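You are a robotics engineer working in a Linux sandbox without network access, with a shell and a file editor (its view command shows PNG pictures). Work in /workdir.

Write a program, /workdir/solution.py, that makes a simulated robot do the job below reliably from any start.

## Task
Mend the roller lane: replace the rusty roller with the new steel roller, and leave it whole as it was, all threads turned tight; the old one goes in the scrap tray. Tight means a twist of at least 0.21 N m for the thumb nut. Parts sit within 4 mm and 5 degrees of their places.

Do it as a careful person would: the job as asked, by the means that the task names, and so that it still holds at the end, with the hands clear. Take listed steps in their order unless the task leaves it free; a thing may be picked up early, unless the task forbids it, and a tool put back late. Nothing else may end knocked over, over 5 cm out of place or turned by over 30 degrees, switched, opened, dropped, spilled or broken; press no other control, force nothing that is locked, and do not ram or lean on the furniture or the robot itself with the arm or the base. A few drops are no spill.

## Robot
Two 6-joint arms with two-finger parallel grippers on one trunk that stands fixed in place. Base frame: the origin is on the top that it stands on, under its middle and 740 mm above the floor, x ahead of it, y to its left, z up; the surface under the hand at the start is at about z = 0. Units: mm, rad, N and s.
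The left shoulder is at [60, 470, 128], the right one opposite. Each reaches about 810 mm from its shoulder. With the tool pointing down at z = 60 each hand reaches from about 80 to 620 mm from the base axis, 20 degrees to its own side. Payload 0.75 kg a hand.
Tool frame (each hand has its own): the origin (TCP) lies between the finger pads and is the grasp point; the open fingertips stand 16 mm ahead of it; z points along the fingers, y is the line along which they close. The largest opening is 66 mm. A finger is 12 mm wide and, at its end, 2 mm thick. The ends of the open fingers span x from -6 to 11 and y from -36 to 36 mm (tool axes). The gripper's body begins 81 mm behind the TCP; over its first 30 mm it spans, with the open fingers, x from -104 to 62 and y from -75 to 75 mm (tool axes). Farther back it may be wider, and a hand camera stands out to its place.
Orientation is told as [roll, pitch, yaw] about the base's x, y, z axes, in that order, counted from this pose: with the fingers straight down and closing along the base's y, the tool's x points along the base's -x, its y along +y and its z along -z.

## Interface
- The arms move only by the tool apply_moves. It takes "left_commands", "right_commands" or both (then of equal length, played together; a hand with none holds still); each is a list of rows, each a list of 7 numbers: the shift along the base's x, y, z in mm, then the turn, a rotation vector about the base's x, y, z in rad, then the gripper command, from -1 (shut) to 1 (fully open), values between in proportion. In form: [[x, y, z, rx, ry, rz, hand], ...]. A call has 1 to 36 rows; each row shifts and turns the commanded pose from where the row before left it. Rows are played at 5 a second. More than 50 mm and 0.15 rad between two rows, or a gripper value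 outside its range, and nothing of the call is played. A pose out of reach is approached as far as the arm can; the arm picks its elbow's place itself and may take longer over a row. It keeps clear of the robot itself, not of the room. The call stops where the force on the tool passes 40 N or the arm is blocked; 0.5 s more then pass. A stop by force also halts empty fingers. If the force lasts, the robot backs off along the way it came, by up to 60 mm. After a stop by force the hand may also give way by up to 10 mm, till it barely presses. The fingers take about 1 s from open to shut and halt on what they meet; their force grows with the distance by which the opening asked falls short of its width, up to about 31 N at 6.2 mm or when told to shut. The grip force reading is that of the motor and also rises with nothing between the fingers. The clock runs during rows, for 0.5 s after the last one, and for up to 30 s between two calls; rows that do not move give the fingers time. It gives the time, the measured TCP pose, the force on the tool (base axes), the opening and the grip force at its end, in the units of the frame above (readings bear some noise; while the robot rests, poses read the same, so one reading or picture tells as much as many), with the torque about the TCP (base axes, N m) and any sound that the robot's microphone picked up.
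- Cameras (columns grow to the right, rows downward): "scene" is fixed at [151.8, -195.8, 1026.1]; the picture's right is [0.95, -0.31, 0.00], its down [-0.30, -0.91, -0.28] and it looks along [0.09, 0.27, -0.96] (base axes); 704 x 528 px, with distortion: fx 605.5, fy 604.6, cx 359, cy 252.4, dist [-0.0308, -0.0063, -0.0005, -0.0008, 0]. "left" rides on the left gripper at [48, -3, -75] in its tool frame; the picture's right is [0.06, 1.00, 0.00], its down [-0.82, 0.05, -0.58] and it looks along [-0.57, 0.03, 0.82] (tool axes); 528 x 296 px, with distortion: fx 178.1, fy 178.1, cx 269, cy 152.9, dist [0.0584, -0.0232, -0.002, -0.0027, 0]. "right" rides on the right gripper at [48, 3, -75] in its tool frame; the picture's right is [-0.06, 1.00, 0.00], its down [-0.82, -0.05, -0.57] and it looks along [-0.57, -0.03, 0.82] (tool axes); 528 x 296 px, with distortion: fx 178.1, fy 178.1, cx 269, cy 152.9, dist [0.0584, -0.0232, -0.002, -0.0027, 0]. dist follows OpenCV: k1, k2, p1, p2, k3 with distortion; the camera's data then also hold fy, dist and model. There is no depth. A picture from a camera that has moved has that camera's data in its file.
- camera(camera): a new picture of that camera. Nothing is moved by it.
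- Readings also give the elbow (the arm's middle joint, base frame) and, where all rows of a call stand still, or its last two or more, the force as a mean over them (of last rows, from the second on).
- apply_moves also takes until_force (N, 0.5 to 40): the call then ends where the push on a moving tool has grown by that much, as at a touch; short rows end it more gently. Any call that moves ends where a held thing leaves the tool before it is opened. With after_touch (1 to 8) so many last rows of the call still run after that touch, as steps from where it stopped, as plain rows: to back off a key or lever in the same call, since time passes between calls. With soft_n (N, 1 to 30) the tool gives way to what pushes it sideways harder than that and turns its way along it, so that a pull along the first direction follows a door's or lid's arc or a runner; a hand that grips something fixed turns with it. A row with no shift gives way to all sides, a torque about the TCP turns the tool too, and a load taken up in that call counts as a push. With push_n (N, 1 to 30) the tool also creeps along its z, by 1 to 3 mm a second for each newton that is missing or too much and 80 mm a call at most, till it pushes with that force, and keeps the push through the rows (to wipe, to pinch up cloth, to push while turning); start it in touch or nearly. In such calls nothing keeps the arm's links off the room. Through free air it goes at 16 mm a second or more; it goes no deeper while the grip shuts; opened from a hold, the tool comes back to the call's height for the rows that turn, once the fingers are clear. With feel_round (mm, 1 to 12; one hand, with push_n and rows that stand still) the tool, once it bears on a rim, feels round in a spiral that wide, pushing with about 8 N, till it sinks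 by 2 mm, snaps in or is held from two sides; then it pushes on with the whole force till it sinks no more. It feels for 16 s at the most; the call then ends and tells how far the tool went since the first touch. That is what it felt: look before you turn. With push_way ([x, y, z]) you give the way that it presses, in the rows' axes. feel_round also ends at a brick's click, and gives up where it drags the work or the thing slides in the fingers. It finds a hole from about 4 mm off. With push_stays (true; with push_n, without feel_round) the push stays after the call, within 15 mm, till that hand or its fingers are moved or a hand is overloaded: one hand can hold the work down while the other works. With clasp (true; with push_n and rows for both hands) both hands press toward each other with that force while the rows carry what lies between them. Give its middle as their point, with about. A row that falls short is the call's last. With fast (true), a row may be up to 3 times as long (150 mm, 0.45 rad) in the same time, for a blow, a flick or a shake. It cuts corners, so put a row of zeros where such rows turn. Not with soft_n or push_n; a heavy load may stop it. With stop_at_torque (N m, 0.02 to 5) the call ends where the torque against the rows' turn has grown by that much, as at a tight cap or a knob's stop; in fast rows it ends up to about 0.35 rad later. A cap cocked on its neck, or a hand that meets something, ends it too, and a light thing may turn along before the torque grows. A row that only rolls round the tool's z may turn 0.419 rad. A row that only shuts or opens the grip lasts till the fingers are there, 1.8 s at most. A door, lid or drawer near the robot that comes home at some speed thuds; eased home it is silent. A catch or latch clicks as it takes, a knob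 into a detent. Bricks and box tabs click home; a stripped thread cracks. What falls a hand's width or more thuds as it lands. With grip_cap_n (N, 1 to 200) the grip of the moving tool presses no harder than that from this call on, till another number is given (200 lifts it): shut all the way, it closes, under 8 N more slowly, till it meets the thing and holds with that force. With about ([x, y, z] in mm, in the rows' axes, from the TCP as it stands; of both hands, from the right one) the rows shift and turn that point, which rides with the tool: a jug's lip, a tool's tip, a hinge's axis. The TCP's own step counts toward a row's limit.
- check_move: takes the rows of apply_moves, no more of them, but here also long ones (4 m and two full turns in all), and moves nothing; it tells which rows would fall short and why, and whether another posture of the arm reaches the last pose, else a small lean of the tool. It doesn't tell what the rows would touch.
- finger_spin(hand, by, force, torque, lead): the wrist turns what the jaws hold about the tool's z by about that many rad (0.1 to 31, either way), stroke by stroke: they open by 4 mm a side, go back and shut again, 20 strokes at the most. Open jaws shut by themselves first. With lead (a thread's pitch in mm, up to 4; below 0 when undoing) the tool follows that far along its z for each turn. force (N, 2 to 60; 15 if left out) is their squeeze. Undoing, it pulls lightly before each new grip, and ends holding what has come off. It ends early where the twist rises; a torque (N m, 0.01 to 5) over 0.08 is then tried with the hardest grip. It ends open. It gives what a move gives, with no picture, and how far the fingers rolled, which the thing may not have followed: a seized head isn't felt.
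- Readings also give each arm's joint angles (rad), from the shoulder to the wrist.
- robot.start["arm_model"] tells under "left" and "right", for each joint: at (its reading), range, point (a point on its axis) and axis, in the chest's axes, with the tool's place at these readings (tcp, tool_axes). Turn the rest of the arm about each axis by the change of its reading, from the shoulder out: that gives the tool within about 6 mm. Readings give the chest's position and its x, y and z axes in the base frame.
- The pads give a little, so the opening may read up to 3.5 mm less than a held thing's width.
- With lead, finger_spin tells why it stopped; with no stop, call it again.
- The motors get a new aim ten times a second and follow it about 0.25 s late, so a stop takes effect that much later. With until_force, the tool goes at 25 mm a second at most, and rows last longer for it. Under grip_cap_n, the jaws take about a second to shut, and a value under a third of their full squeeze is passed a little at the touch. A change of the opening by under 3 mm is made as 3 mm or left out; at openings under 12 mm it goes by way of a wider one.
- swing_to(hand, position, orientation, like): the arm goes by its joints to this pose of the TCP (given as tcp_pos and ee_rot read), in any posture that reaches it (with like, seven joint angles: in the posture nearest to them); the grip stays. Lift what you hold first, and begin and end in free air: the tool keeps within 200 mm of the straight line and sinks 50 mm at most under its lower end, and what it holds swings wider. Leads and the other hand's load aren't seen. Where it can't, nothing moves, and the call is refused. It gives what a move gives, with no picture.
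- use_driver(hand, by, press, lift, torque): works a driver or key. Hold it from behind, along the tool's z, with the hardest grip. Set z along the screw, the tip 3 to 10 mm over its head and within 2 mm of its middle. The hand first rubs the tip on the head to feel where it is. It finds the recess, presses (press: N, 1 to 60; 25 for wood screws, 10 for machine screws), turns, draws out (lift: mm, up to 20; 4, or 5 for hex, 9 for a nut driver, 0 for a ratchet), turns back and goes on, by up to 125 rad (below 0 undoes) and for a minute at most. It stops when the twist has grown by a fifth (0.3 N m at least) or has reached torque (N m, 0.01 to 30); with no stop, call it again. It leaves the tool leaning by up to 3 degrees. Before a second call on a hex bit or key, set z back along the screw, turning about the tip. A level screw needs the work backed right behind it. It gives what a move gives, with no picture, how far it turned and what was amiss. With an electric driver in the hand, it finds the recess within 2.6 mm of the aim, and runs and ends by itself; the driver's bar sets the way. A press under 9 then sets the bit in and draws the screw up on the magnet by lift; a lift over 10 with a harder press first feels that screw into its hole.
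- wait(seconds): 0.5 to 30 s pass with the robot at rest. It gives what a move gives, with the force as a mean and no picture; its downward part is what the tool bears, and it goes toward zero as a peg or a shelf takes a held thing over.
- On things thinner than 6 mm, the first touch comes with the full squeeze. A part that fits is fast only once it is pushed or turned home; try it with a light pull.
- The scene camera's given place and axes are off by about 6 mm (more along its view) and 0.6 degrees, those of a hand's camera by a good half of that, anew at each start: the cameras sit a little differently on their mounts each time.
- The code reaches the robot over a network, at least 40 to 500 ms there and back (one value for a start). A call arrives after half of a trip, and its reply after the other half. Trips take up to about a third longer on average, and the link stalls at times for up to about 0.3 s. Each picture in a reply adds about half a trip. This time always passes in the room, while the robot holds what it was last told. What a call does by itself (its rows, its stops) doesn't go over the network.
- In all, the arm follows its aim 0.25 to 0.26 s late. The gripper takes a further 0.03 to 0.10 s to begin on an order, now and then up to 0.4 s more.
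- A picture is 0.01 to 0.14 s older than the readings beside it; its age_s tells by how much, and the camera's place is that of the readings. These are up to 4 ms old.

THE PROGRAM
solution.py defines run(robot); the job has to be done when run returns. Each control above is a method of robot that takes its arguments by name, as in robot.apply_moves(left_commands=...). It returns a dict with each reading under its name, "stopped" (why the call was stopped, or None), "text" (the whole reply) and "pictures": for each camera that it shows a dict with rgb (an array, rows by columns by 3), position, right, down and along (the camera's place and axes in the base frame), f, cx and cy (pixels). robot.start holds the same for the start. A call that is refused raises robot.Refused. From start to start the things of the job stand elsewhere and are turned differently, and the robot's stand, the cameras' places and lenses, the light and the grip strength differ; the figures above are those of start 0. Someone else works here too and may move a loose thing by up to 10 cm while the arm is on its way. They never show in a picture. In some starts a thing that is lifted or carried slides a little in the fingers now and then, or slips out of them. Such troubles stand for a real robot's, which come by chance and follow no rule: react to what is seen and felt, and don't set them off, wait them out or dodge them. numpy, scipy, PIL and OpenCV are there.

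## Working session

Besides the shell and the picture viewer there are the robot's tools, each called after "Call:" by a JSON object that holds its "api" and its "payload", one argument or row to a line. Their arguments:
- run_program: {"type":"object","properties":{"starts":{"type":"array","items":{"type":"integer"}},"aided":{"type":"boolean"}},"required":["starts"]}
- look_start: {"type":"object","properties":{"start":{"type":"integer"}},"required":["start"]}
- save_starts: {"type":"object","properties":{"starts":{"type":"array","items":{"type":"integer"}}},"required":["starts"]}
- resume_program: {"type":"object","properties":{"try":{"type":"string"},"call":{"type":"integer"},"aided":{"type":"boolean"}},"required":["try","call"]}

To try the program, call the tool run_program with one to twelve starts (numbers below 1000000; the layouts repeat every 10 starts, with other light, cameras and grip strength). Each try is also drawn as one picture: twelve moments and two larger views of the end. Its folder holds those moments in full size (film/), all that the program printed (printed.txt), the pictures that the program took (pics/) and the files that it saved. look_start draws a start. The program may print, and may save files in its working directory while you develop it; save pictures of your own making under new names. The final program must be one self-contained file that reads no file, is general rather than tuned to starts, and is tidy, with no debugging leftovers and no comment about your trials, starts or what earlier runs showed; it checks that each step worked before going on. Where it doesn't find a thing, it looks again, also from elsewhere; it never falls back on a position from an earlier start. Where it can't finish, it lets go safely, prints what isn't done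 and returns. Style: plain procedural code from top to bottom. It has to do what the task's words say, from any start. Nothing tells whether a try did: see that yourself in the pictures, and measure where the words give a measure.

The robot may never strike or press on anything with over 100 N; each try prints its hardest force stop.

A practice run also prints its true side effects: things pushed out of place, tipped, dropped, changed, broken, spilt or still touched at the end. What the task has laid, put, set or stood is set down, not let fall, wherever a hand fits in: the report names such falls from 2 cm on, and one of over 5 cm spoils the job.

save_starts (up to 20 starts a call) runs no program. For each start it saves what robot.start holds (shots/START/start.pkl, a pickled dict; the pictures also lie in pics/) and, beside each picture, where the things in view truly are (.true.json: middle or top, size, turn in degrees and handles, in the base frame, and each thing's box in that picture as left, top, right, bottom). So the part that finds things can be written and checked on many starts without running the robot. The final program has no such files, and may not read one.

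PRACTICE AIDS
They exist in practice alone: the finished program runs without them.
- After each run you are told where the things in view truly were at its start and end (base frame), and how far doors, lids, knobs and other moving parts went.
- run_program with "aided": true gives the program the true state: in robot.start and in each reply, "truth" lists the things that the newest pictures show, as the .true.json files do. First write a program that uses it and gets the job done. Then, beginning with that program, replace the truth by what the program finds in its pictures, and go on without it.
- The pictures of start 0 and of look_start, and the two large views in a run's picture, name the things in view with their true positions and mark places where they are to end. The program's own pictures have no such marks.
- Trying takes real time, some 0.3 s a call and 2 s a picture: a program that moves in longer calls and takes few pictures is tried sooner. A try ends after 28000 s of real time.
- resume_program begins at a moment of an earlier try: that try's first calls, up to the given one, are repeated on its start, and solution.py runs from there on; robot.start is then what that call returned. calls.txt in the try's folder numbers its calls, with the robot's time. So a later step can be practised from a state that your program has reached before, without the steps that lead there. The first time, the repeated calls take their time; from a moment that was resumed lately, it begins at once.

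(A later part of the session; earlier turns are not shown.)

Call:
{"api": "run_program", "payload": {
  "starts": [214,314,354,364,352,362,358,355,359,353],
  "aided": false
}}

```text
start 214: the program ran to its end; ended at 1732 s after 1050 calls; force stops 0; side effects: none; picture: runs/054_start214/film.png
truly, at the start (base frame, mm): roller lane frame middle [232.0, 164.0, 51.0], turned -66.0 degrees; steel roller middle [176.0, 290.0, 45.0], turned -66.0 degrees; steel roller middle [198.0, 240.0, 45.0], turned -66.0 degrees; steel roller middle [220.0, 190.0, 45.0], turned -66.0 degrees; steel roller middle [255.0, -76.0, 30.0], turned -90.0 degrees; steel roller middle [265.0, 89.0, 45.0], turned -66.0 degrees; steel roller middle [287.0, 39.0, 45.0], turned -66.0 degrees; keeper bar middle [153.0, 130.0, 56.0], turned -66.0 degrees; guide rail middle [153.0, 130.0, 75.0], turned -66.0 degrees; keeper bar middle [310.0, 199.0, 56.0], turned -66.0 degrees; guide rail middle [310.0, 199.0, 75.0], turned -66.0 degrees; thumb nut middle [153.0, 130.0, 96.0], turned -66.0 degrees; thumb nut middle [310.0, 199.0, 96.0], turned -66.0 degrees; rusty roller middle [243.0, 139.0, 45.0], turned -66.0 degrees; scrap tray top [389.0, -192.0, 4.0], turned -86.0 degrees; scrap tray middle [389.0, -192.0, 18.0], turned -86.0 degrees
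truly, at the end (base frame, mm): roller lane frame middle [232.0, 164.0, 51.0], turned -66.0 degrees; steel roller middle [176.0, 291.0, 45.0], turned -66.0 degrees; steel roller middle [198.0, 240.0, 45.0], turned -66.0 degrees; steel roller middle [220.0, 190.0, 45.0], turned -66.0 degrees; steel roller middle [242.0, 139.0, 45.0], turned -66.0 degrees; steel roller middle [265.0, 90.0, 45.0], turned -66.0 degrees; steel roller middle [287.0, 39.0, 45.0], turned -66.0 degrees; keeper bar middle [154.0, 129.0, 56.0], turned -66.0 degrees; guide rail middle [153.0, 130.0, 75.0], turned -66.0 degrees; keeper bar middle [310.0, 200.0, 56.0], turned -66.0 degrees; guide rail middle [310.0, 199.0, 75.0], turned -66.0 degrees; thumb nut middle [153.0, 130.0, 96.0], turned -49.0 degrees; thumb nut middle [310.0, 199.0, 96.0], turned 7.0 degrees; rusty roller middle [388.0, -195.0, 20.0], turned -86.0 degrees
The lane is mended, and the rusty roller is in the scrap tray.

start 314: the program ran to its end; ended at 1572 s after 999 calls; force stops 0; side effects: none; picture: runs/054_start314/film.png
truly, at the start (base frame, mm): roller lane frame middle [232.0, 165.0, 51.0], turned -66.0 degrees; steel roller middle [176.0, 290.0, 45.0], turned -66.0 degrees; steel roller middle [198.0, 240.0, 45.0], turned -66.0 degrees; steel roller middle [220.0, 190.0, 45.0], turned -66.0 degrees; steel roller middle [255.0, -76.0, 30.0], turned -90.0 degrees; steel roller middle [265.0, 89.0, 45.0], turned -66.0 degrees; steel roller middle [287.0, 39.0, 45.0], turned -66.0 degrees; keeper bar middle [153.0, 130.0, 56.0], turned -66.0 degrees; guide rail middle [153.0, 130.0, 75.0], turned -66.0 degrees; keeper bar middle [310.0, 199.0, 56.0], turned -66.0 degrees;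 guide rail middle [310.0, 199.0, 75.0], turned -66.0 degrees; thumb nut middle [153.0, 130.0, 96.0], turned -66.0 degrees; thumb nut middle [310.0, 199.0, 96.0], turned -66.0 degrees; rusty roller middle [243.0, 139.0, 45.0], turned -66.0 degrees; scrap tray top [389.0, -192.0, 4.0], turned -86.0 degrees; scrap tray middle [389.0, -192.0, 18.0], turned -86.0 degrees
truly, at the end (base frame, mm): roller lane frame middle [232.0, 165.0, 51.0], turned -66.0 degrees; steel roller middle [176.0, 291.0, 45.0], turned -66.0 degrees; steel roller middle [198.0, 241.0, 45.0], turned -66.0 degrees; steel roller middle [220.0, 190.0, 45.0], turned -66.0 degrees; steel roller middle [243.0, 139.0, 45.0], turned -66.0 degrees; steel roller middle [265.0, 90.0, 45.0], turned -66.0 degrees; steel roller middle [287.0, 39.0, 45.0], turned -66.0 degrees; keeper bar middle [153.0, 131.0, 56.0], turned -66.0 degrees; guide rail middle [154.0, 129.0, 75.0], turned -66.0 degrees; keeper bar middle [310.0, 200.0, 56.0], turned -66.0 degrees; guide rail middle [309.0, 200.0, 75.0], turned -66.0 degrees; thumb nut middle [153.0, 130.0, 96.0], turned 63.0 degrees; thumb nut middle [310.0, 199.0, 96.0], turned 9.0 degrees; rusty roller middle [391.0, -193.0, 20.0], turned -86.0 degrees
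The lane is mended, and the rusty roller is in the scrap tray.

start 354: the program ran to its end; ended at 1403 s after 1029 calls; force stops 0; side effects: none; picture: runs/054_start354/film.png
truly, at the start (base frame, mm): roller lane frame middle [232.0, 165.0, 51.0], turned -66.0 degrees; steel roller middle [176.0, 290.0, 45.0], turned -66.0 degrees; steel roller middle [198.0, 240.0, 45.0], turned -66.0 degrees; steel roller middle [220.0, 190.0, 45.0], turned -66.0 degrees; steel roller middle [255.0, -76.0, 30.0], turned -90.0 degrees; steel roller middle [265.0, 89.0, 45.0], turned -66.0 degrees; steel roller middle [287.0, 39.0, 45.0], turned -66.0 degrees; keeper bar middle [153.0, 130.0, 56.0], turned -66.0 degrees; guide rail middle [153.0, 130.0, 75.0], turned -66.0 degrees; keeper bar middle [310.0, 199.0, 56.0], turned -66.0 degrees; guide rail middle [310.0, 199.0, 75.0], turned -66.0 degrees; thumb nut middle [153.0, 130.0, 96.0], turned -66.0 degrees; thumb nut middle [310.0, 199.0, 96.0], turned -66.0 degrees; rusty roller middle [243.0, 139.0, 45.0], turned -66.0 degrees; scrap tray top [389.0, -192.0, 4.0], turned -86.0 degrees; roller lane leaflet middle [541.0, 102.0, 133.0], turned -90.0 degrees
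truly, at the end (base frame, mm): roller lane frame middle [231.0, 165.0, 51.0], turned -66.0 degrees; steel roller middle [176.0, 290.0, 45.0], turned -66.0 degrees; steel roller middle [198.0, 239.0, 45.0], turned -66.0 degrees; steel roller middle [221.0, 189.0, 45.0], turned -66.0 degrees; steel roller middle [244.0, 140.0, 45.0], turned -66.0 degrees; steel roller middle [265.0, 89.0, 45.0], turned -66.0 degrees; steel roller middle [287.0, 38.0, 45.0], turned -66.0 degrees; keeper bar middle [153.0, 130.0, 56.0], turned -66.0 degrees; guide rail middle [153.0, 130.0, 75.0], turned -66.0 degrees; keeper bar middle [310.0, 199.0, 56.0], turned -66.0 degrees; guide rail middle [309.0, 198.0, 75.0], turned -66.0 degrees; thumb nut middle [153.0, 130.0, 96.0], turned 68.0 degrees; thumb nut middle [310.0, 199.0, 96.0], turned 66.0 degrees; rusty roller middle [391.0, -193.0, 20.0], turned -87.0 degrees; scrap tray top [389.0, -192.0, 4.0], turned -86.0 degrees
The lane is mended, and the rusty roller is in the scrap tray.

start 364: the program ran to its end; ended at 1368 s after 982 calls; force stops 0; side effects: none; picture: runs/054_start364/film.png
truly, at the start (base frame, mm): roller lane frame middle [232.0, 165.0, 51.0], turned -66.0 degrees; steel roller middle [176.0, 290.0, 45.0], turned -66.0 degrees; steel roller middle [198.0, 240.0, 45.0], turned -66.0 degrees; steel roller middle [220.0, 190.0, 45.0], turned -66.0 degrees; steel roller middle [255.0, -76.0, 30.0], turned -90.0 degrees; steel roller middle [265.0, 89.0, 45.0], turned -66.0 degrees; steel roller middle [287.0, 39.0, 45.0], turned -66.0 degrees; keeper bar middle [153.0, 130.0, 56.0], turned -66.0 degrees; guide rail middle [153.0, 130.0, 75.0], turned -66.0 degrees; keeper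 bar middle [310.0, 199.0, 56.0], turned -66.0 degrees; guide rail middle [310.0, 199.0, 75.0], turned -66.0 degrees; thumb nut middle [153.0, 130.0, 96.0], turned -66.0 degrees; thumb nut middle [310.0, 199.0, 96.0], turned -66.0 degrees; rusty roller middle [243.0, 139.0, 45.0], turned -66.0 degrees; scrap tray top [389.0, -192.0, 4.0], turned -86.0 degrees; roller lane leaflet middle [541.0, 102.0, 133.0], turned -90.0 degrees
truly, at the end (base frame, mm): roller lane frame middle [232.0, 164.0, 51.0], turned -66.0 degrees; steel roller middle [176.0, 290.0, 45.0], turned -66.0 degrees; steel roller middle [198.0, 239.0, 45.0], turned -66.0 degrees; steel roller middle [221.0, 189.0, 45.0], turned -66.0 degrees; steel roller middle [242.0, 138.0, 45.0], turned -66.0 degrees; steel roller middle [265.0, 89.0, 45.0], turned -66.0 degrees; steel roller middle [288.0, 38.0, 45.0], turned -66.0 degrees; keeper bar middle [153.0, 131.0, 56.0], turned -66.0 degrees; guide rail middle [153.0, 130.0, 75.0], turned -66.0 degrees; keeper bar middle [310.0, 200.0, 56.0], turned -66.0 degrees; guide rail middle [309.0, 199.0, 75.0], turned -66.0 degrees; thumb nut middle [153.0, 130.0, 96.0], turned 69.0 degrees; thumb nut middle [310.0, 199.0, 96.0], turned 60.0 degrees; rusty roller middle [392.0, -191.0, 20.0], turned -87.0 degrees; scrap tray top [389.0, -192.0, 4.0], turned -86.0 degrees
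The lane is mended, and the rusty roller is in the scrap tray.

start 352: the program ran to its end; ended at 1835 s after 1139 calls; force stops 0; side effects: none; picture: runs/054_start352/film.png
truly, at the start (base frame, mm): roller lane frame middle [335.0, 227.0, 51.0], turned -95.0 degrees; steel roller middle [347.0, 364.0, 45.0], turned -95.0 degrees; steel roller middle [342.0, 309.0, 45.0], turned -95.0 degrees; steel roller middle [338.0, 254.0, 45.0], turned -95.0 degrees; steel roller middle [355.0, -76.0, 30.0], turned -90.0 degrees; steel roller middle [328.0, 145.0, 45.0], turned -95.0 degrees; steel roller middle [323.0, 90.0, 45.0], turned -95.0 degrees; keeper bar middle [250.0, 234.0, 56.0], turned -95.0 degrees; guide rail middle [250.0, 234.0, 75.0], turned -95.0 degrees; keeper bar middle [420.0, 219.0, 56.0], turned -95.0 degrees; guide rail middle [420.0, 219.0, 75.0], turned -95.0 degrees; thumb nut middle [250.0, 234.0, 96.0], turned -95.0 degrees; thumb nut middle [420.0, 219.0, 96.0], turned -95.0 degrees; rusty roller middle [333.0, 200.0, 45.0], turned -95.0 degrees; scrap tray top [467.0, -214.0, 4.0], turned -96.0 degrees; scrap tray middle [467.0, -214.0, 18.0], turned -96.0 degrees
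truly, at the end (base frame, mm): roller lane frame middle [335.0, 227.0, 51.0], turned -95.0 degrees; steel roller middle [347.0, 363.0, 45.0], turned -95.0 degrees; steel roller middle [342.0, 308.0, 45.0], turned -95.0 degrees; steel roller middle [338.0, 254.0, 45.0], turned -95.0 degrees; steel roller middle [333.0, 199.0, 45.0], turned -95.0 degrees; steel roller middle [328.0, 144.0, 45.0], turned -95.0 degrees; steel roller middle [323.0, 89.0, 45.0], turned -95.0 degrees; keeper bar middle [249.0, 234.0, 56.0], turned -95.0 degrees; guide rail middle [250.0, 234.0, 75.0], turned -95.0 degrees; keeper bar middle [420.0, 220.0, 56.0], turned -95.0 degrees; guide rail middle [420.0, 220.0, 75.0], turned -95.0 degrees; thumb nut middle [250.0, 234.0, 96.0], turned 30.0 degrees; thumb nut middle [420.0, 219.0, 96.0], turned -11.0 degrees; rusty roller middle [467.0, -215.0, 20.0], turned -97.0 degrees
Trouble: the near keeper bar slipped out of the fingers.
The lane is mended, and the rusty roller is in the scrap tray.

start 362: the program ran to its end; ended at 1448 s after 1021 calls; force stops 0; side effects: none; picture: runs/054_start362/film.png
truly, at the start (base frame, mm): roller lane frame middle [335.0, 227.0, 51.0], turned -95.0 degrees; steel roller middle [347.0, 364.0, 45.0], turned -95.0 degrees; steel roller middle [342.0, 309.0, 45.0], turned -95.0 degrees; steel roller middle [338.0, 254.0, 45.0], turned -95.0 degrees; steel roller middle [355.0, -76.0, 30.0], turned -90.0 degrees; steel roller middle [328.0, 145.0, 45.0], turned -95.0 degrees; steel roller middle [323.0, 90.0, 45.0], turned -95.0 degrees; keeper bar middle [250.0, 234.0, 56.0], turned -95.0 degrees; guide rail middle [250.0, 234.0, 75.0], turned -95.0 degrees; keeper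 bar middle [420.0, 220.0, 56.0], turned -95.0 degrees; guide rail middle [420.0, 220.0, 75.0], turned -95.0 degrees; thumb nut middle [250.0, 234.0, 96.0], turned -95.0 degrees; thumb nut middle [420.0, 220.0, 96.0], turned -95.0 degrees; rusty roller middle [333.0, 200.0, 45.0], turned -95.0 degrees; scrap tray top [467.0, -214.0, 4.0], turned -96.0 degrees; roller lane leaflet middle [608.0, 169.0, 133.0], turned -87.0 degrees
truly, at the end (base frame, mm): roller lane frame middle [335.0, 227.0, 51.0], turned -95.0 degrees; steel roller middle [347.0, 363.0, 45.0], turned -95.0 degrees; steel roller middle [342.0, 309.0, 45.0], turned -95.0 degrees; steel roller middle [338.0, 254.0, 45.0], turned -95.0 degrees; steel roller middle [334.0, 199.0, 45.0], turned -95.0 degrees; steel roller middle [328.0, 144.0, 45.0], turned -95.0 degrees; steel roller middle [323.0, 89.0, 45.0], turned -95.0 degrees; keeper bar middle [251.0, 233.0, 56.0], turned -95.0 degrees; guide rail middle [251.0, 233.0, 75.0], turned -95.0 degrees; keeper bar middle [420.0, 219.0, 56.0], turned -95.0 degrees; guide rail middle [421.0, 219.0, 75.0], turned -95.0 degrees; thumb nut middle [250.0, 234.0, 96.0], turned 30.0 degrees; thumb nut middle [420.0, 220.0, 96.0], turned 33.0 degrees; rusty roller middle [471.0, -215.0, 20.0], turned -97.0 degrees; scrap tray top [467.0, -214.0, 4.0], turned -96.0 degrees
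The lane is mended, and the rusty roller is in the scrap tray.

start 358: the program ran to its end; ended at 1245 s after 952 calls; force stops 0; side effects: none; picture: runs/054_start358/film.png
truly, at the start (base frame, mm): roller lane frame middle [287.0, 287.0, 51.0], turned -94.0 degrees; steel roller middle [296.0, 424.0, 45.0], turned -94.0 degrees; steel roller middle [292.0, 369.0, 45.0], turned -94.0 degrees; steel roller middle [289.0, 314.0, 45.0], turned -94.0 degrees; steel roller middle [255.0, -76.0, 30.0], turned -90.0 degrees; steel roller middle [281.0, 204.0, 45.0], turned -94.0 degrees; steel roller middle [278.0, 149.0, 45.0], turned -94.0 degrees; keeper bar middle [201.0, 292.0, 56.0], turned -94.0 degrees; guide rail middle [201.0, 292.0, 75.0], turned -94.0 degrees; keeper bar middle [372.0, 281.0, 56.0], turned -94.0 degrees; guide rail middle [372.0, 281.0, 75.0], turned -94.0 degrees; thumb nut middle [201.0, 292.0, 96.0], turned -94.0 degrees; thumb nut middle [372.0, 281.0, 96.0], turned -94.0 degrees; rusty roller middle [285.0, 259.0, 45.0], turned -94.0 degrees; scrap tray top [277.0, -169.0, 4.0], turned -86.0 degrees; scrap tray middle [277.0, -169.0, 18.0], turned -86.0 degrees
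truly, at the end (base frame, mm): roller lane frame middle [287.0, 287.0, 51.0], turned -94.0 degrees; steel roller middle [296.0, 423.0, 45.0], turned -94.0 degrees; steel roller middle [292.0, 368.0, 45.0], turned -94.0 degrees; steel roller middle [289.0, 313.0, 45.0], turned -94.0 degrees; steel roller middle [286.0, 258.0, 45.0], turned -94.0 degrees; steel roller middle [281.0, 204.0, 45.0], turned -94.0 degrees; steel roller middle [278.0, 149.0, 45.0], turned -94.0 degrees; keeper bar middle [202.0, 292.0, 56.0], turned -94.0 degrees; guide rail middle [202.0, 293.0, 75.0], turned -94.0 degrees; keeper bar middle [373.0, 281.0, 56.0], turned -94.0 degrees; guide rail middle [373.0, 282.0, 75.0], turned -94.0 degrees; thumb nut middle [202.0, 292.0, 96.0], turned 39.0 degrees; thumb nut middle [372.0, 281.0, 96.0], turned 41.0 degrees; rusty roller middle [278.0, -175.0, 20.0], turned -88.0 degrees; scrap tray top [277.0, -169.0, 4.0], turned -86.0 degrees
The lane is mended, and the rusty roller is in the scrap tray.

start 355: the program ran to its end; ended at 1430 s after 1042 calls; force stops 0; side effects: none; picture: runs/054_start355/film.png
truly, at the start (base frame, mm): roller lane frame middle [295.0, 213.0, 51.0], turned -74.0 degrees; steel roller middle [257.0, 345.0, 45.0], turned -74.0 degrees; steel roller middle [272.0, 292.0, 45.0], turned -74.0 degrees; steel roller middle [288.0, 240.0, 45.0], turned -74.0 degrees; steel roller middle [255.0, -76.0, 30.0], turned -90.0 degrees; steel roller middle [318.0, 134.0, 45.0], turned -74.0 degrees; steel roller middle [333.0, 81.0, 45.0], turned -74.0 degrees; keeper bar middle [213.0, 190.0, 56.0], turned -74.0 degrees; guide rail middle [213.0, 190.0, 75.0], turned -74.0 degrees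; keeper bar middle [377.0, 237.0, 56.0], turned -74.0 degrees; guide rail middle [377.0, 237.0, 75.0], turned -74.0 degrees; thumb nut middle [213.0, 190.0, 96.0], turned -74.0 degrees; thumb nut middle [377.0, 237.0, 96.0], turned -74.0 degrees; rusty roller middle [303.0, 187.0, 45.0], turned -74.0 degrees; scrap tray top [146.0, -214.0, 4.0], turned -73.0 degrees; roller lane leaflet middle [576.0, 112.0, 133.0], turned -87.0 degrees
truly, at the end (base frame, mm): roller lane frame middle [295.0, 213.0, 51.0], turned -74.0 degrees; steel roller middle [257.0, 346.0, 45.0], turned -74.0 degrees; steel roller middle [272.0, 293.0, 45.0], turned -74.0 degrees; steel roller middle [287.0, 240.0, 45.0], turned -74.0 degrees; steel roller middle [302.0, 186.0, 45.0], turned -74.0 degrees; steel roller middle [318.0, 134.0, 45.0], turned -74.0 degrees; steel roller middle [333.0, 82.0, 45.0], turned -74.0 degrees; keeper bar middle [212.0, 189.0, 56.0], turned -74.0 degrees; guide rail middle [212.0, 189.0, 75.0], turned -74.0 degrees; keeper bar middle [378.0, 236.0, 56.0], turned -74.0 degrees; guide rail middle [378.0, 236.0, 75.0], turned -74.0 degrees; thumb nut middle [213.0, 190.0, 96.0], turned 4.0 degrees; thumb nut middle [377.0, 237.0, 96.0], turned 33.0 degrees; rusty roller middle [143.0, -215.0, 20.0], turned -74.0 degrees; scrap tray top [146.0, -214.0, 4.0], turned -73.0 degrees
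Trouble: the near keeper bar is not where it was.
The lane is mended, and the rusty roller is in the scrap tray.

start 359: the program ran to its end; ended at 1494 s after 1002 calls; force stops 0; side effects: none; picture: runs/054_start359/film.png
truly, at the start (base frame, mm): roller lane frame middle [397.0, 387.0, 51.0], turned -121.0 degrees; steel roller middle [468.0, 506.0, 45.0], turned -121.0 degrees; steel roller middle [440.0, 458.0, 45.0], turned -121.0 degrees; steel roller middle [412.0, 411.0, 45.0], turned -121.0 degrees; steel roller middle [355.0, -76.0, 30.0], turned -90.0 degrees; steel roller middle [355.0, 316.0, 45.0], turned -121.0 degrees; steel roller middle [327.0, 269.0, 45.0], turned -121.0 degrees; keeper bar middle [324.0, 431.0, 56.0], turned -121.0 degrees; guide rail middle [324.0, 431.0, 75.0], turned -121.0 degrees; keeper bar middle [471.0, 344.0, 56.0], turned -121.0 degrees; guide rail middle [471.0, 344.0, 75.0], turned -121.0 degrees; thumb nut middle [324.0, 431.0, 96.0], turned -121.0 degrees; thumb nut middle [471.0, 344.0, 96.0], turned -121.0 degrees; rusty roller middle [383.0, 364.0, 45.0], turned -121.0 degrees; scrap tray top [277.0, -182.0, 4.0], turned 103.0 degrees; scrap tray middle [277.0, -182.0, 18.0], turned 103.0 degrees
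truly, at the end (base frame, mm): roller lane frame middle [397.0, 387.0, 51.0], turned -121.0 degrees; steel roller middle [468.0, 506.0, 45.0], turned -121.0 degrees; steel roller middle [440.0, 459.0, 45.0], turned -121.0 degrees; steel roller middle [412.0, 411.0, 45.0], turned -121.0 degrees; steel roller middle [385.0, 363.0, 45.0], turned 59.0 degrees; steel roller middle [356.0, 317.0, 45.0], turned -121.0 degrees; steel roller middle [328.0, 270.0, 45.0], turned -121.0 degrees; keeper bar middle [323.0, 431.0, 56.0], turned -121.0 degrees; guide rail middle [325.0, 431.0, 75.0], turned -121.0 degrees; keeper bar middle [471.0, 343.0, 56.0], turned -121.0 degrees; guide rail middle [471.0, 344.0, 75.0], turned -121.0 degrees; thumb nut middle [324.0, 431.0, 96.0], turned 16.0 degrees; thumb nut middle [471.0, 344.0, 96.0], turned 9.0 degrees; rusty roller middle [268.0, -179.0, 20.0], turned -75.0 degrees; scrap tray top [277.0, -182.0, 4.0], turned 103.0 degrees
Trouble: the new roller's place is out of the left arm's reach.
The lane is mended, and the rusty roller is in the scrap tray.

start 353: the program ran to its end; ended at 1360 s after 982 calls; force stops 0; side effects: none; picture: runs/054_start353/film.png
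truly, at the start (base frame, mm): roller lane frame middle [275.0, 218.0, 51.0], turned -77.0 degrees; steel roller middle [245.0, 352.0, 45.0], turned -77.0 degrees; steel roller middle [257.0, 298.0, 45.0], turned -77.0 degrees; steel roller middle [269.0, 245.0, 45.0], turned -77.0 degrees; steel roller middle [255.0, -76.0, 30.0], turned -90.0 degrees; steel roller middle [294.0, 138.0, 45.0], turned -77.0 degrees; steel roller middle [306.0, 84.0, 45.0], turned -77.0 degrees; keeper bar middle [192.0, 199.0, 56.0], turned -77.0 degrees; guide rail middle [192.0, 199.0, 75.0], turned -77.0 degrees; keeper bar middle [359.0, 237.0, 56.0], turned -77.0 degrees; guide rail middle [359.0, 237.0, 75.0], turned -77.0 degrees; thumb nut middle [192.0, 199.0, 96.0], turned -77.0 degrees; thumb nut middle [359.0, 237.0, 96.0], turned -77.0 degrees; rusty roller middle [281.0, 191.0, 45.0], turned -77.0 degrees; scrap tray top [223.0, -178.0, 4.0], turned -95.0 degrees; scrap tray middle [223.0, -178.0, 18.0], turned -95.0 degrees
truly, at the end (base frame, mm): roller lane frame middle [275.0, 218.0, 51.0], turned -77.0 degrees; steel roller middle [245.0, 352.0, 45.0], turned -77.0 degrees; steel roller middle [257.0, 298.0, 45.0], turned -77.0 degrees; steel roller middle [269.0, 244.0, 45.0], turned -77.0 degrees; steel roller middle [280.0, 190.0, 45.0], turned -77.0 degrees; steel roller middle [294.0, 137.0, 45.0], turned -77.0 degrees; steel roller middle [306.0, 83.0, 45.0], turned -77.0 degrees; keeper bar middle [192.0, 199.0, 56.0], turned -77.0 degrees; guide rail middle [193.0, 199.0, 75.0], turned -77.0 degrees; keeper bar middle [359.0, 238.0, 56.0], turned -77.0 degrees; guide rail middle [359.0, 237.0, 75.0], turned -77.0 degrees; thumb nut middle [192.0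, 199.0, 96.0], turned 53.0 degrees; thumb nut middle [359.0, 237.0, 96.0], turned 60.0 degrees; rusty roller middle [225.0, -184.0, 20.0], turned -96.0 degrees; scrap tray top [223.0, -177.0, 4.0], turned -95.0 degrees
The lane is mended, and the rusty roller is in the scrap tray.
```

```bash
cd /workdir && bash dev/final.sh && cat src/h_nut.py && for s in 214 314 352 355; do echo "== $s"; grep -A9 "^ *tighten" runs/054_start$s/log.txt | grep -v "locate\|grip\|settle" | cut -c1-210; done
```

```text
2078 solution.py
dd9eaa2ca79b2443b4225352e2bd02b7  solution.py


# ---------------------------------------------------------------- the thumb nuts

STROKE = 2.7
THREAD = 8.0
TIGHT = 0.21


def set_nut_height(room, nut, height):
    nut["place"] = raised(nut["home"], np.clip(height, 0, THREAD))
    rebuild(room)


def nut_height(nut):
    """How far a nut on its stud is above its seat."""
    return nut["place"][2, 3] - nut["home"][2, 3]


def regrip(room, arm, nut, angle):
    """Opens the fingers, turns the wrist to an angle clear of the rail, looks at the nut and grips it anew."""
    ease(arm)
    set_grip(arm, nut["width"] + nut["gap"])
    line(arm, raised(where(arm), 7 if arm["command"] is not None else 25))
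    learn_command(arm)
    roll(arm, angle - wrist(arm))
    set_nut_height(room, nut, nut_height(nut) + offset_seen(room, arm, nut, 0.3)[2])
    at = position(room, nut)
    goal = tool_pose(arm, nut, at, flat(0, 0, 0, yaw_of(where(arm) @ POINT_DOWN) - yaw_of(at)))
    settle(arm, goal)
    trim(arm, goal, 0.8)
    grip(room, arm, nut)


def turn_nut(room, arm, nut, angle, step, **options):
    """Turns the gripped nut till the wrist is at an angle. Returns why it stopped short, or None."""
    before = wrist(arm)
    stopped = roll(arm, angle - before, step, **options)
    set_nut_height(room, nut, nut_height(nut) + PITCH * (wrist(arm) - before) / (2 * np.pi))
    if not stopped:
        arm["friction"].append(abs(reading(arm, "ft_torque")[2]))
    return stopped


def comes_off(arm):
    """Pulls lightly. A free nut rises with the hand."""
    start = where(arm)
    for asked in np.arange(2.5, 13, 2.5):
        line(arm, raised(start, asked), free=False)
        risen = where(arm)[2, 3] - start[2, 3]
        if risen > 4.5:
            return True
        if asked - risen > 5.5 or reading(arm, "force")[2] < -13:
            break
    ease(arm)
    return False


def unscrew(room, arm, nut):
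    approach(room, arm, nut)
    for _ in range(14):
        regrip(room, arm, nut, -STROKE)
        if turn_nut(room, arm, nut, STROKE, 0.4):
            raise Trouble(f"the {nut['name']} does not turn")
        if nut_height(nut) > THREAD - 0.1 and comes_off(arm):
            return lift(room, arm, nut)
    raise Trouble(f"the {nut['name']} does not come off")


def start_nut(room, arm, nut):
    """Sets the held nut on its stud and gives it the first turn under a light push."""
    seat(room, arm, THREAD)
    arm["held"] = None
    set_nut_height(room, nut, THREAD)
    turn_nut(room, arm, nut, -STROKE, 0.2)


def tighten(arm):
    """Turns on in small steps. Returns whether the twist, less the wrist's own friction, came to be well over tight."""
    friction = np.percentile(arm["friction"], 70)
    twists = []
    while wrist(arm) > -STROKE and (len(twists) < 8 or max(twists) > 0.08):
        roll(arm, -0.05)
        twists.append(reading(arm, "ft_torque")[2] - friction)
        if len(twists) > 2 and min(twists[-2:]) > (1.7 if len(twists) < 30 else 1.35) * TIGHT:
            return True
    return False


def screw_down(room, arm, nut):
    """Runs a nut on its stud down to its seat and tightens it."""
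    resisted = False
    for _ in range(20):
        regrip(room, arm, nut, STROKE)
        if resisted and nut_height(nut) < THREAD / 2:
            if tighten(arm):
                return
            resisted = False
            continue
        if nut_height(nut) > THREAD - 1.0:
            lower(arm, raised(where(arm), -3), 1.5)
        resisted = turn_nut(room, arm, nut, -STROKE, 0.3 if nut_height(nut) > 2.2 else 0.12, stop_at_torque=0.12)
    raise Trouble(f"the {nut['name']} does not come tight")
== 214
    tighten left [c914]
      roll -0.05 got -0.04 shift [ 0.1 -0.3 -0. ] tilt [ 0.  -0.2] F=[3.2, -4.8, 3.9] T=[0.2, 0.03, 0.22] o=29.6 g=33.4 
      roll -0.05 got -0.04 shift [ 0.1 -0.8 -0.1] tilt [ 0.  -0.1] F=[2.9, -4.5, 4.0] T=[-0.01, -0.07, 0.36] o=29.3 g=33.2 
      roll -0.05 got -0.05 shift [-0.1  0.2  0. ] tilt [-0.  0.] F=[-2.2, -0.4, 0.4] T=[-0.18, -0.02, 0.42] o=29.3 g=32.9 
      roll -0.05 got -0.05 shift [-0.1 -0.   0. ] tilt [0. 0.] F=[1.8, -4.5, 4.9] T=[0.12, 0.05, 0.39] o=29.3 g=32.8 
      roll -0.05 got -0.05 shift [ 0. -0.  0.] tilt [-0.   0.1] F=[2.1, -5.1, 5.7] T=[0.15, 0.09, 0.38] o=29.3 g=32.4 
      roll -0.05 got -0.05 shift [-0.1  0.1 -0.1] tilt [0. 0.] F=[-0.3, -2.7, 2.7] T=[-0.01, -0.24, 0.44] o=29.3 g=32.7 
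      roll -0.05 got -0.05 shift [-0.  0. -0.] tilt [-0.1 -0.1] F=[2.1, -4.4, 5.4] T=[0.12, 0.08, 0.51] o=29.3 g=32.7 
      roll -0.05 got -0.05 shift [ 0. -0.  0.] tilt [-0.   0.2] F=[0.5, -2.6, 2.6] T=[-0.06, -0.1, 0.56] o=29.3 g=32.9 
      roll -0.05 got -0.05 shift [-0.   0.1  0. ] tilt [ 0. -0.] F=[2.1, -4.9, 7.9] T=[0.22, 0.13, 0.55] o=29.3 g=33.0 
--
    tighten left [c1038]
      roll -0.05 got -0.03 shift [ 0.1  0.  -0. ] tilt [-0.1 -0.1] F=[-0.2, -1.2, 3.6] T=[-0.01, -0.14, 0.37] o=29.9 g=33.2 
      roll -0.05 got -0.05 shift [ 0.1  0.5 -0.1] tilt [0.  0.2] F=[-0.2, 0.6, 2.8] T=[-0.12, -0.04, 0.39] o=29.6 g=33.1 
      roll -0.05 got -0.05 shift [-0.1 -0.4 -0. ] tilt [ 0.  -0.2] F=[1.1, -5.5, 7.4] T=[0.22, -0.03, 0.33] o=29.3 g=32.7 
      roll -0.05 got -0.04 shift [-0.   0.2  0. ] tilt [-0.   0.1] F=[-1.3, 2.3, 1.7] T=[-0.15, 0.0, 0.48] o=29.3 g=33.3 
      roll -0.05 got -0.04 shift [0.1 0.  0. ] tilt [ 0. -0.] F=[-0.3, -0.6, 2.9] T=[-0.08, 0.02, 0.52] o=29.3 g=33.2 
      roll -0.05 got -0.06 shift [ 0.  -0.2 -0. ] tilt [-0. -0.] F=[0.8, -5.3, 7.1] T=[0.25, -0.07, 0.47] o=29.3 g=33.2 
      roll -0.05 got -0.04 shift [-0.   0.1 -0.1] tilt [-0. -0.] F=[-2.5, 2.6, 1.2] T=[-0.26, -0.11, 0.56] o=29.3 g=33.4 
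      roll -0.05 got -0.05 shift [-0. -0.  0.] tilt [ 0. -0.] F=[-0.3, -2.3, 6.4] T=[0.14, 0.11, 0.61] o=29.3 g=32.7 
     -> True
== 314
    tighten left [c870]
      roll -0.05 got -0.03 shift [0.  0.1 0. ] tilt [0.  0.1] F=[-3.4, 2.5, 3.2] T=[-0.07, -0.1, 0.39] o=29.6 g=33.2 
      roll -0.05 got -0.06 shift [-0.  -0.3 -0.1] tilt [-0.  -0.1] F=[0.7, -2.3, 6.0] T=[0.19, 0.15, 0.07] o=29.3 g=33.4 
      roll -0.05 got -0.04 shift [0.  0.1 0. ] tilt [-0.1  0.1] F=[-4.3, 2.5, 1.3] T=[-0.11, -0.11, 0.4] o=29.3 g=33.2 
      roll -0.05 got -0.05 shift [ 0.1 -0.  -0.1] tilt [ 0.1 -0.1] F=[-1.9, -0.9, 3.5] T=[0.03, -0.06, 0.35] o=29.3 g=33.2 
      roll -0.05 got -0.04 shift [-0.   0.   0.1] tilt [-0.1  0. ] F=[-3.7, 2.7, 2.7] T=[-0.06, -0.2, 0.5] o=29.3 g=33.0 
      roll -0.05 got -0.05 shift [ 0.1 -0.2 -0.1] tilt [-0.  -0.1] F=[0.7, -1.3, 5.6] T=[0.14, -0.02, 0.53] o=29.3 g=32.9 
      roll -0.05 got -0.05 shift [-0.  -0.1 -0. ] tilt [ 0. -0.] F=[-1.0, -1.0, 3.4] T=[0.05, -0.14, 0.57] o=29.3 g=32.9 
      roll -0.05 got -0.05 shift [-0.  0. -0.] tilt [-0.1  0. ] F=[-4.3, 2.7, 1.8] T=[-0.05, -0.21, 0.6] o=29.3 g=33.4 
     -> True
--
    tighten left [c984]
      roll -0.05 got -0.04 shift [-0.  0. -0.] tilt [-0.1 -0. ] F=[-1.2, -2.8, 2.3] T=[0.06, -0.25, 0.37] o=30.0 g=32.9 
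      roll -0.05 got -0.05 shift [-0.  0. -0.] tilt [-0.1 -0. ] F=[-1.5, -2.4, 2.4] T=[0.0, -0.3, 0.44] o=30.0 g=33.3 
      roll -0.05 got -0.05 shift [0.1 0.4 0. ] tilt [-0.   0.1] F=[-0.2, -1.2, 1.5] T=[-0.15, 0.07, 0.5] o=30.0 g=32.7 
      roll -0.05 got -0.05 shift [ 0.1  0.2 -0. ] tilt [-0.1  0.1] F=[-1.4, 0.1, 3.2] T=[-0.09, -0.16, 0.4] o=30.0 g=32.7 
      roll -0.05 got -0.05 shift [ 0.1 -0.   0. ] tilt [ 0. -0.] F=[-0.4, -1.0, 3.9] T=[0.1, -0.12, 0.33] o=29.6 g=32.9 
      roll -0.05 got -0.06 shift [ 0.2  0.3 -0.1] tilt [-0.1  0. ] F=[-0.4, -0.5, 1.2] T=[-0.11, -0.15, 0.28] o=29.3 g=33.3 
      roll -0.05 got -0.04 shift [0.1 0.1 0. ] tilt [0.1 0. ] F=[-1.1, 0.8, 1.2] T=[0.06, -0.08, 0.44] o=29.3 g=32.8 
      roll -0.05 got -0.05 shift [-0.  -0.2 -0. ] tilt [-0.1 -0.1] F=[1.2, -3.0, 4.1] T=[0.24, -0.04, 0.47] o=29.3 g=32.7 
      roll -0.05 got -0.05 shift [ 0.  -0.1  0. ] tilt [ 0. -0.] F=[-0.4, -3.2, 5.2] T=[0.23, -0.04, 0.5] o=29.3 g=32.4 
== 352
    tighten left [c1012]
      roll -0.05 got -0.04 shift [0. 0. 0.] tilt [0. 0.] F=[2.2, -1.5, 6.4] T=[0.19, 0.05, 0.35] o=30.0 g=33.0 
      roll -0.05 got -0.05 shift [-0.1 -0.1  0. ] tilt [0. 0.] F=[0.1, -1.5, 4.9] T=[0.19, -0.11, 0.35] o=30.0 g=33.4 
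      roll -0.05 got -0.04 shift [0. 0. 0.] tilt [-0.  0.] F=[-0.1, -1.6, 4.9] T=[0.13, 0.04, 0.39] o=30.0 g=32.6 
      roll -0.05 got -0.05 shift [-0. -0. -0.] tilt [-0. -0.] F=[2.2, -1.0, 4.9] T=[0.09, 0.18, 0.44] o=30.0 g=33.4 
      roll -0.05 got -0.06 shift [ 0.1 -0.5  0.2] tilt [-0.  -0.2] F=[1.0, -0.3, 4.4] T=[0.14, 0.08, 0.23] o=29.7 g=32.9 
      roll -0.05 got -0.05 shift [-0.1 -0.9  0.1] tilt [ 0.  -0.2] F=[5.0, -2.9, 6.5] T=[0.09, 0.14, 0.23] o=29.4 g=32.9 
      roll -0.05 got -0.04 shift [-0.1 -0.2 -0. ] tilt [-0. -0.] F=[-3.3, 0.6, 1.1] T=[-0.07, -0.17, 0.35] o=29.4 g=32.7 
      roll -0.05 got -0.05 shift [-0.1  0.5  0. ] tilt [0.  0.2] F=[-0.1, -1.9, 3.0] T=[-0.1, -0.08, 0.46] o=29.1 g=33.2 
      roll -0.05 got -0.05 shift [-0.3  0.5 -0.3] tilt [-0.1  0.1] F=[-3.5, 1.8, 1.8] T=[-0.12, -0.14, 0.5] o=29.1 g=32.7 
--
    tighten left [c1133]
      roll -0.05 got -0.02 shift [ 0. -0.  0.] tilt [0.  0.1] F=[0.1, -3.5, 5.3] T=[0.2, -0.01, 0.5] o=29.7 g=33.1 
      roll -0.05 got -0.05 shift [-0.  -0.1 -0.1] tilt [-0.1 -0. ] F=[-0.1, -2.2, 4.7] T=[0.23, -0.05, 0.51] o=29.7 g=33.0 
      roll -0.05 got -0.05 shift [-0.1  0.   0.1] tilt [-0.  0.] F=[-0.5, -3.8, 2.4] T=[0.15, -0.01, 0.54] o=29.7 g=33.3 
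     -> True
stand_clear left [c1138]
stand_clear right [c1139]
== 355
    tighten left [c915]
      roll -0.05 got -0.04 shift [ 0.1 -0.  -0.2] tilt [-0.1 -0.1] F=[6.5, -4.8, -0.4] T=[0.12, 0.24, 0.34] o=29.2 g=33.3 
      roll -0.05 got -0.04 shift [-0.  0. -0.] tilt [ 0.2 -0. ] F=[10.7, -7.8, 0.4] T=[0.07, 0.23, 0.37] o=29.2 g=33.1 
      roll -0.05 got -0.05 shift [ 0. -0.  0.] tilt [-0. -0.] F=[8.1, -6.5, -0.4] T=[-0.06, 0.35, 0.45] o=29.2 g=33.0 
      roll -0.05 got -0.04 shift [-0.1  0.   0. ] tilt [ 0. -0.] F=[9.3, -5.7, 0.2] T=[-0.04, 0.38, 0.52] o=29.2 g=32.7 
      roll -0.05 got -0.05 shift [0. 0. 0.] tilt [ 0.1 -0. ] F=[8.7, -5.9, -0.1] T=[-0.06, 0.31, 0.57] o=29.2 g=32.7 
     -> True
CHECKPOINT 922 before 13 near thumb nut t 1251.8 cpu 47
screw_on near thumb nut [c922]
  take left near thumb nut [c922]
--
    tighten left [c1032]
      roll -0.05 got -0.04 shift [-0.  -0.5 -0. ] tilt [-0.2 -0.2] F=[0.9, -1.3, 3.3] T=[0.1, -0.05, 0.31] o=29.4 g=33.2 
      roll -0.05 got -0.04 shift [ 0.1  0.1 -0. ] tilt [0. 0.] F=[2.9, -1.8, 4.5] T=[-0.16, -0.02, 0.41] o=29.2 g=33.1 
      roll -0.05 got -0.05 shift [-0.1  0.1 -0. ] tilt [ 0. -0.] F=[1.0, -1.3, 3.8] T=[-0.17, -0.01, 0.48] o=29.2 g=32.8 
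      roll -0.05 got -0.05 shift [0.  0.1 0. ] tilt [ 0. -0.] F=[1.5, -1.7, 4.2] T=[-0.16, -0.05, 0.48] o=29.2 g=32.9 
      roll -0.05 got -0.06 shift [ 0.  -0.  -0.1] tilt [-0.  0.] F=[1.5, -1.3, 3.3] T=[-0.19, -0.02, 0.57] o=29.2 g=33.0 
      roll -0.05 got -0.04 shift [-0.   0.1 -0. ] tilt [0. 0.] F=[1.0, 1.4, 2.4] T=[-0.19, -0.03, 0.56] o=29.2 g=33.6 
     -> True
stand_clear left [c1040]
stand_clear right [c1042]
```

```bash
cd /workdir && diff dev/solution_050.py solution.py; awk 'length>125{print FILENAME": "FNR": "length}' solution.py; grep -n "open(\|pickle\|truth\|aided\|start [0-9]\|TODO" solution.py; md5sum solution.py
```

```text
1218,1219c1218,1219
<     for bearing in (-15, 20, 55):
<         travel(room, arm, facing(arm, bearing * DEG, 330, 260))
---
>     for bearing, radius in ((-80, 220), (-15, 330), (5, 220), (20, 330), (55, 330), (80, 220)):
>         travel(room, arm, facing(arm, bearing * DEG, radius, 260))
1235c1235
< def free_spot(room, part, arms, reserved, margin):
---
> def free_spot(room, part, arms, reserved, margin, packing):
1238c1238
<     Places well within reach and well away from the trunk and other tall things come first.
---
>     Places well within reach and well away from the trunk and other tall things come first; with packing, snug ones.
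1261c1261
<         clearance = on_map(space, places[:, None] + along).min(1) - part["half"][1]
---
>         clearance = on_map(space, places[:, None] + along) - part["half"][1]
1264,1265c1264,1265
<         cost += on_map(risk, places) * (6 if len(arms) == 1 else 2)
<         choices += [(cost[k], *places[k], yaw) for k in np.flatnonzero(clearance > margin)]
---
>         cost += on_map(risk, places) * (6 if len(arms) == 1 else 2) + packing * clearance.mean(1)
>         choices += [(cost[k], *places[k], yaw) for k in np.flatnonzero(clearance.min(1) > margin)]
1284c1284
<     for margin in (45, 37, 30, 24):
---
>     for margin, packing in ((45, 0), (37, 0), (30, 0), (30, 20), (24, 0), (24, 20)):
1289c1289
<             part["spot"] = free_spot(room, part, arms, reserved, margin)
---
>             part["spot"] = free_spot(room, part, arms, reserved, margin, packing)
dd9eaa2ca79b2443b4225352e2bd02b7  solution.py
```

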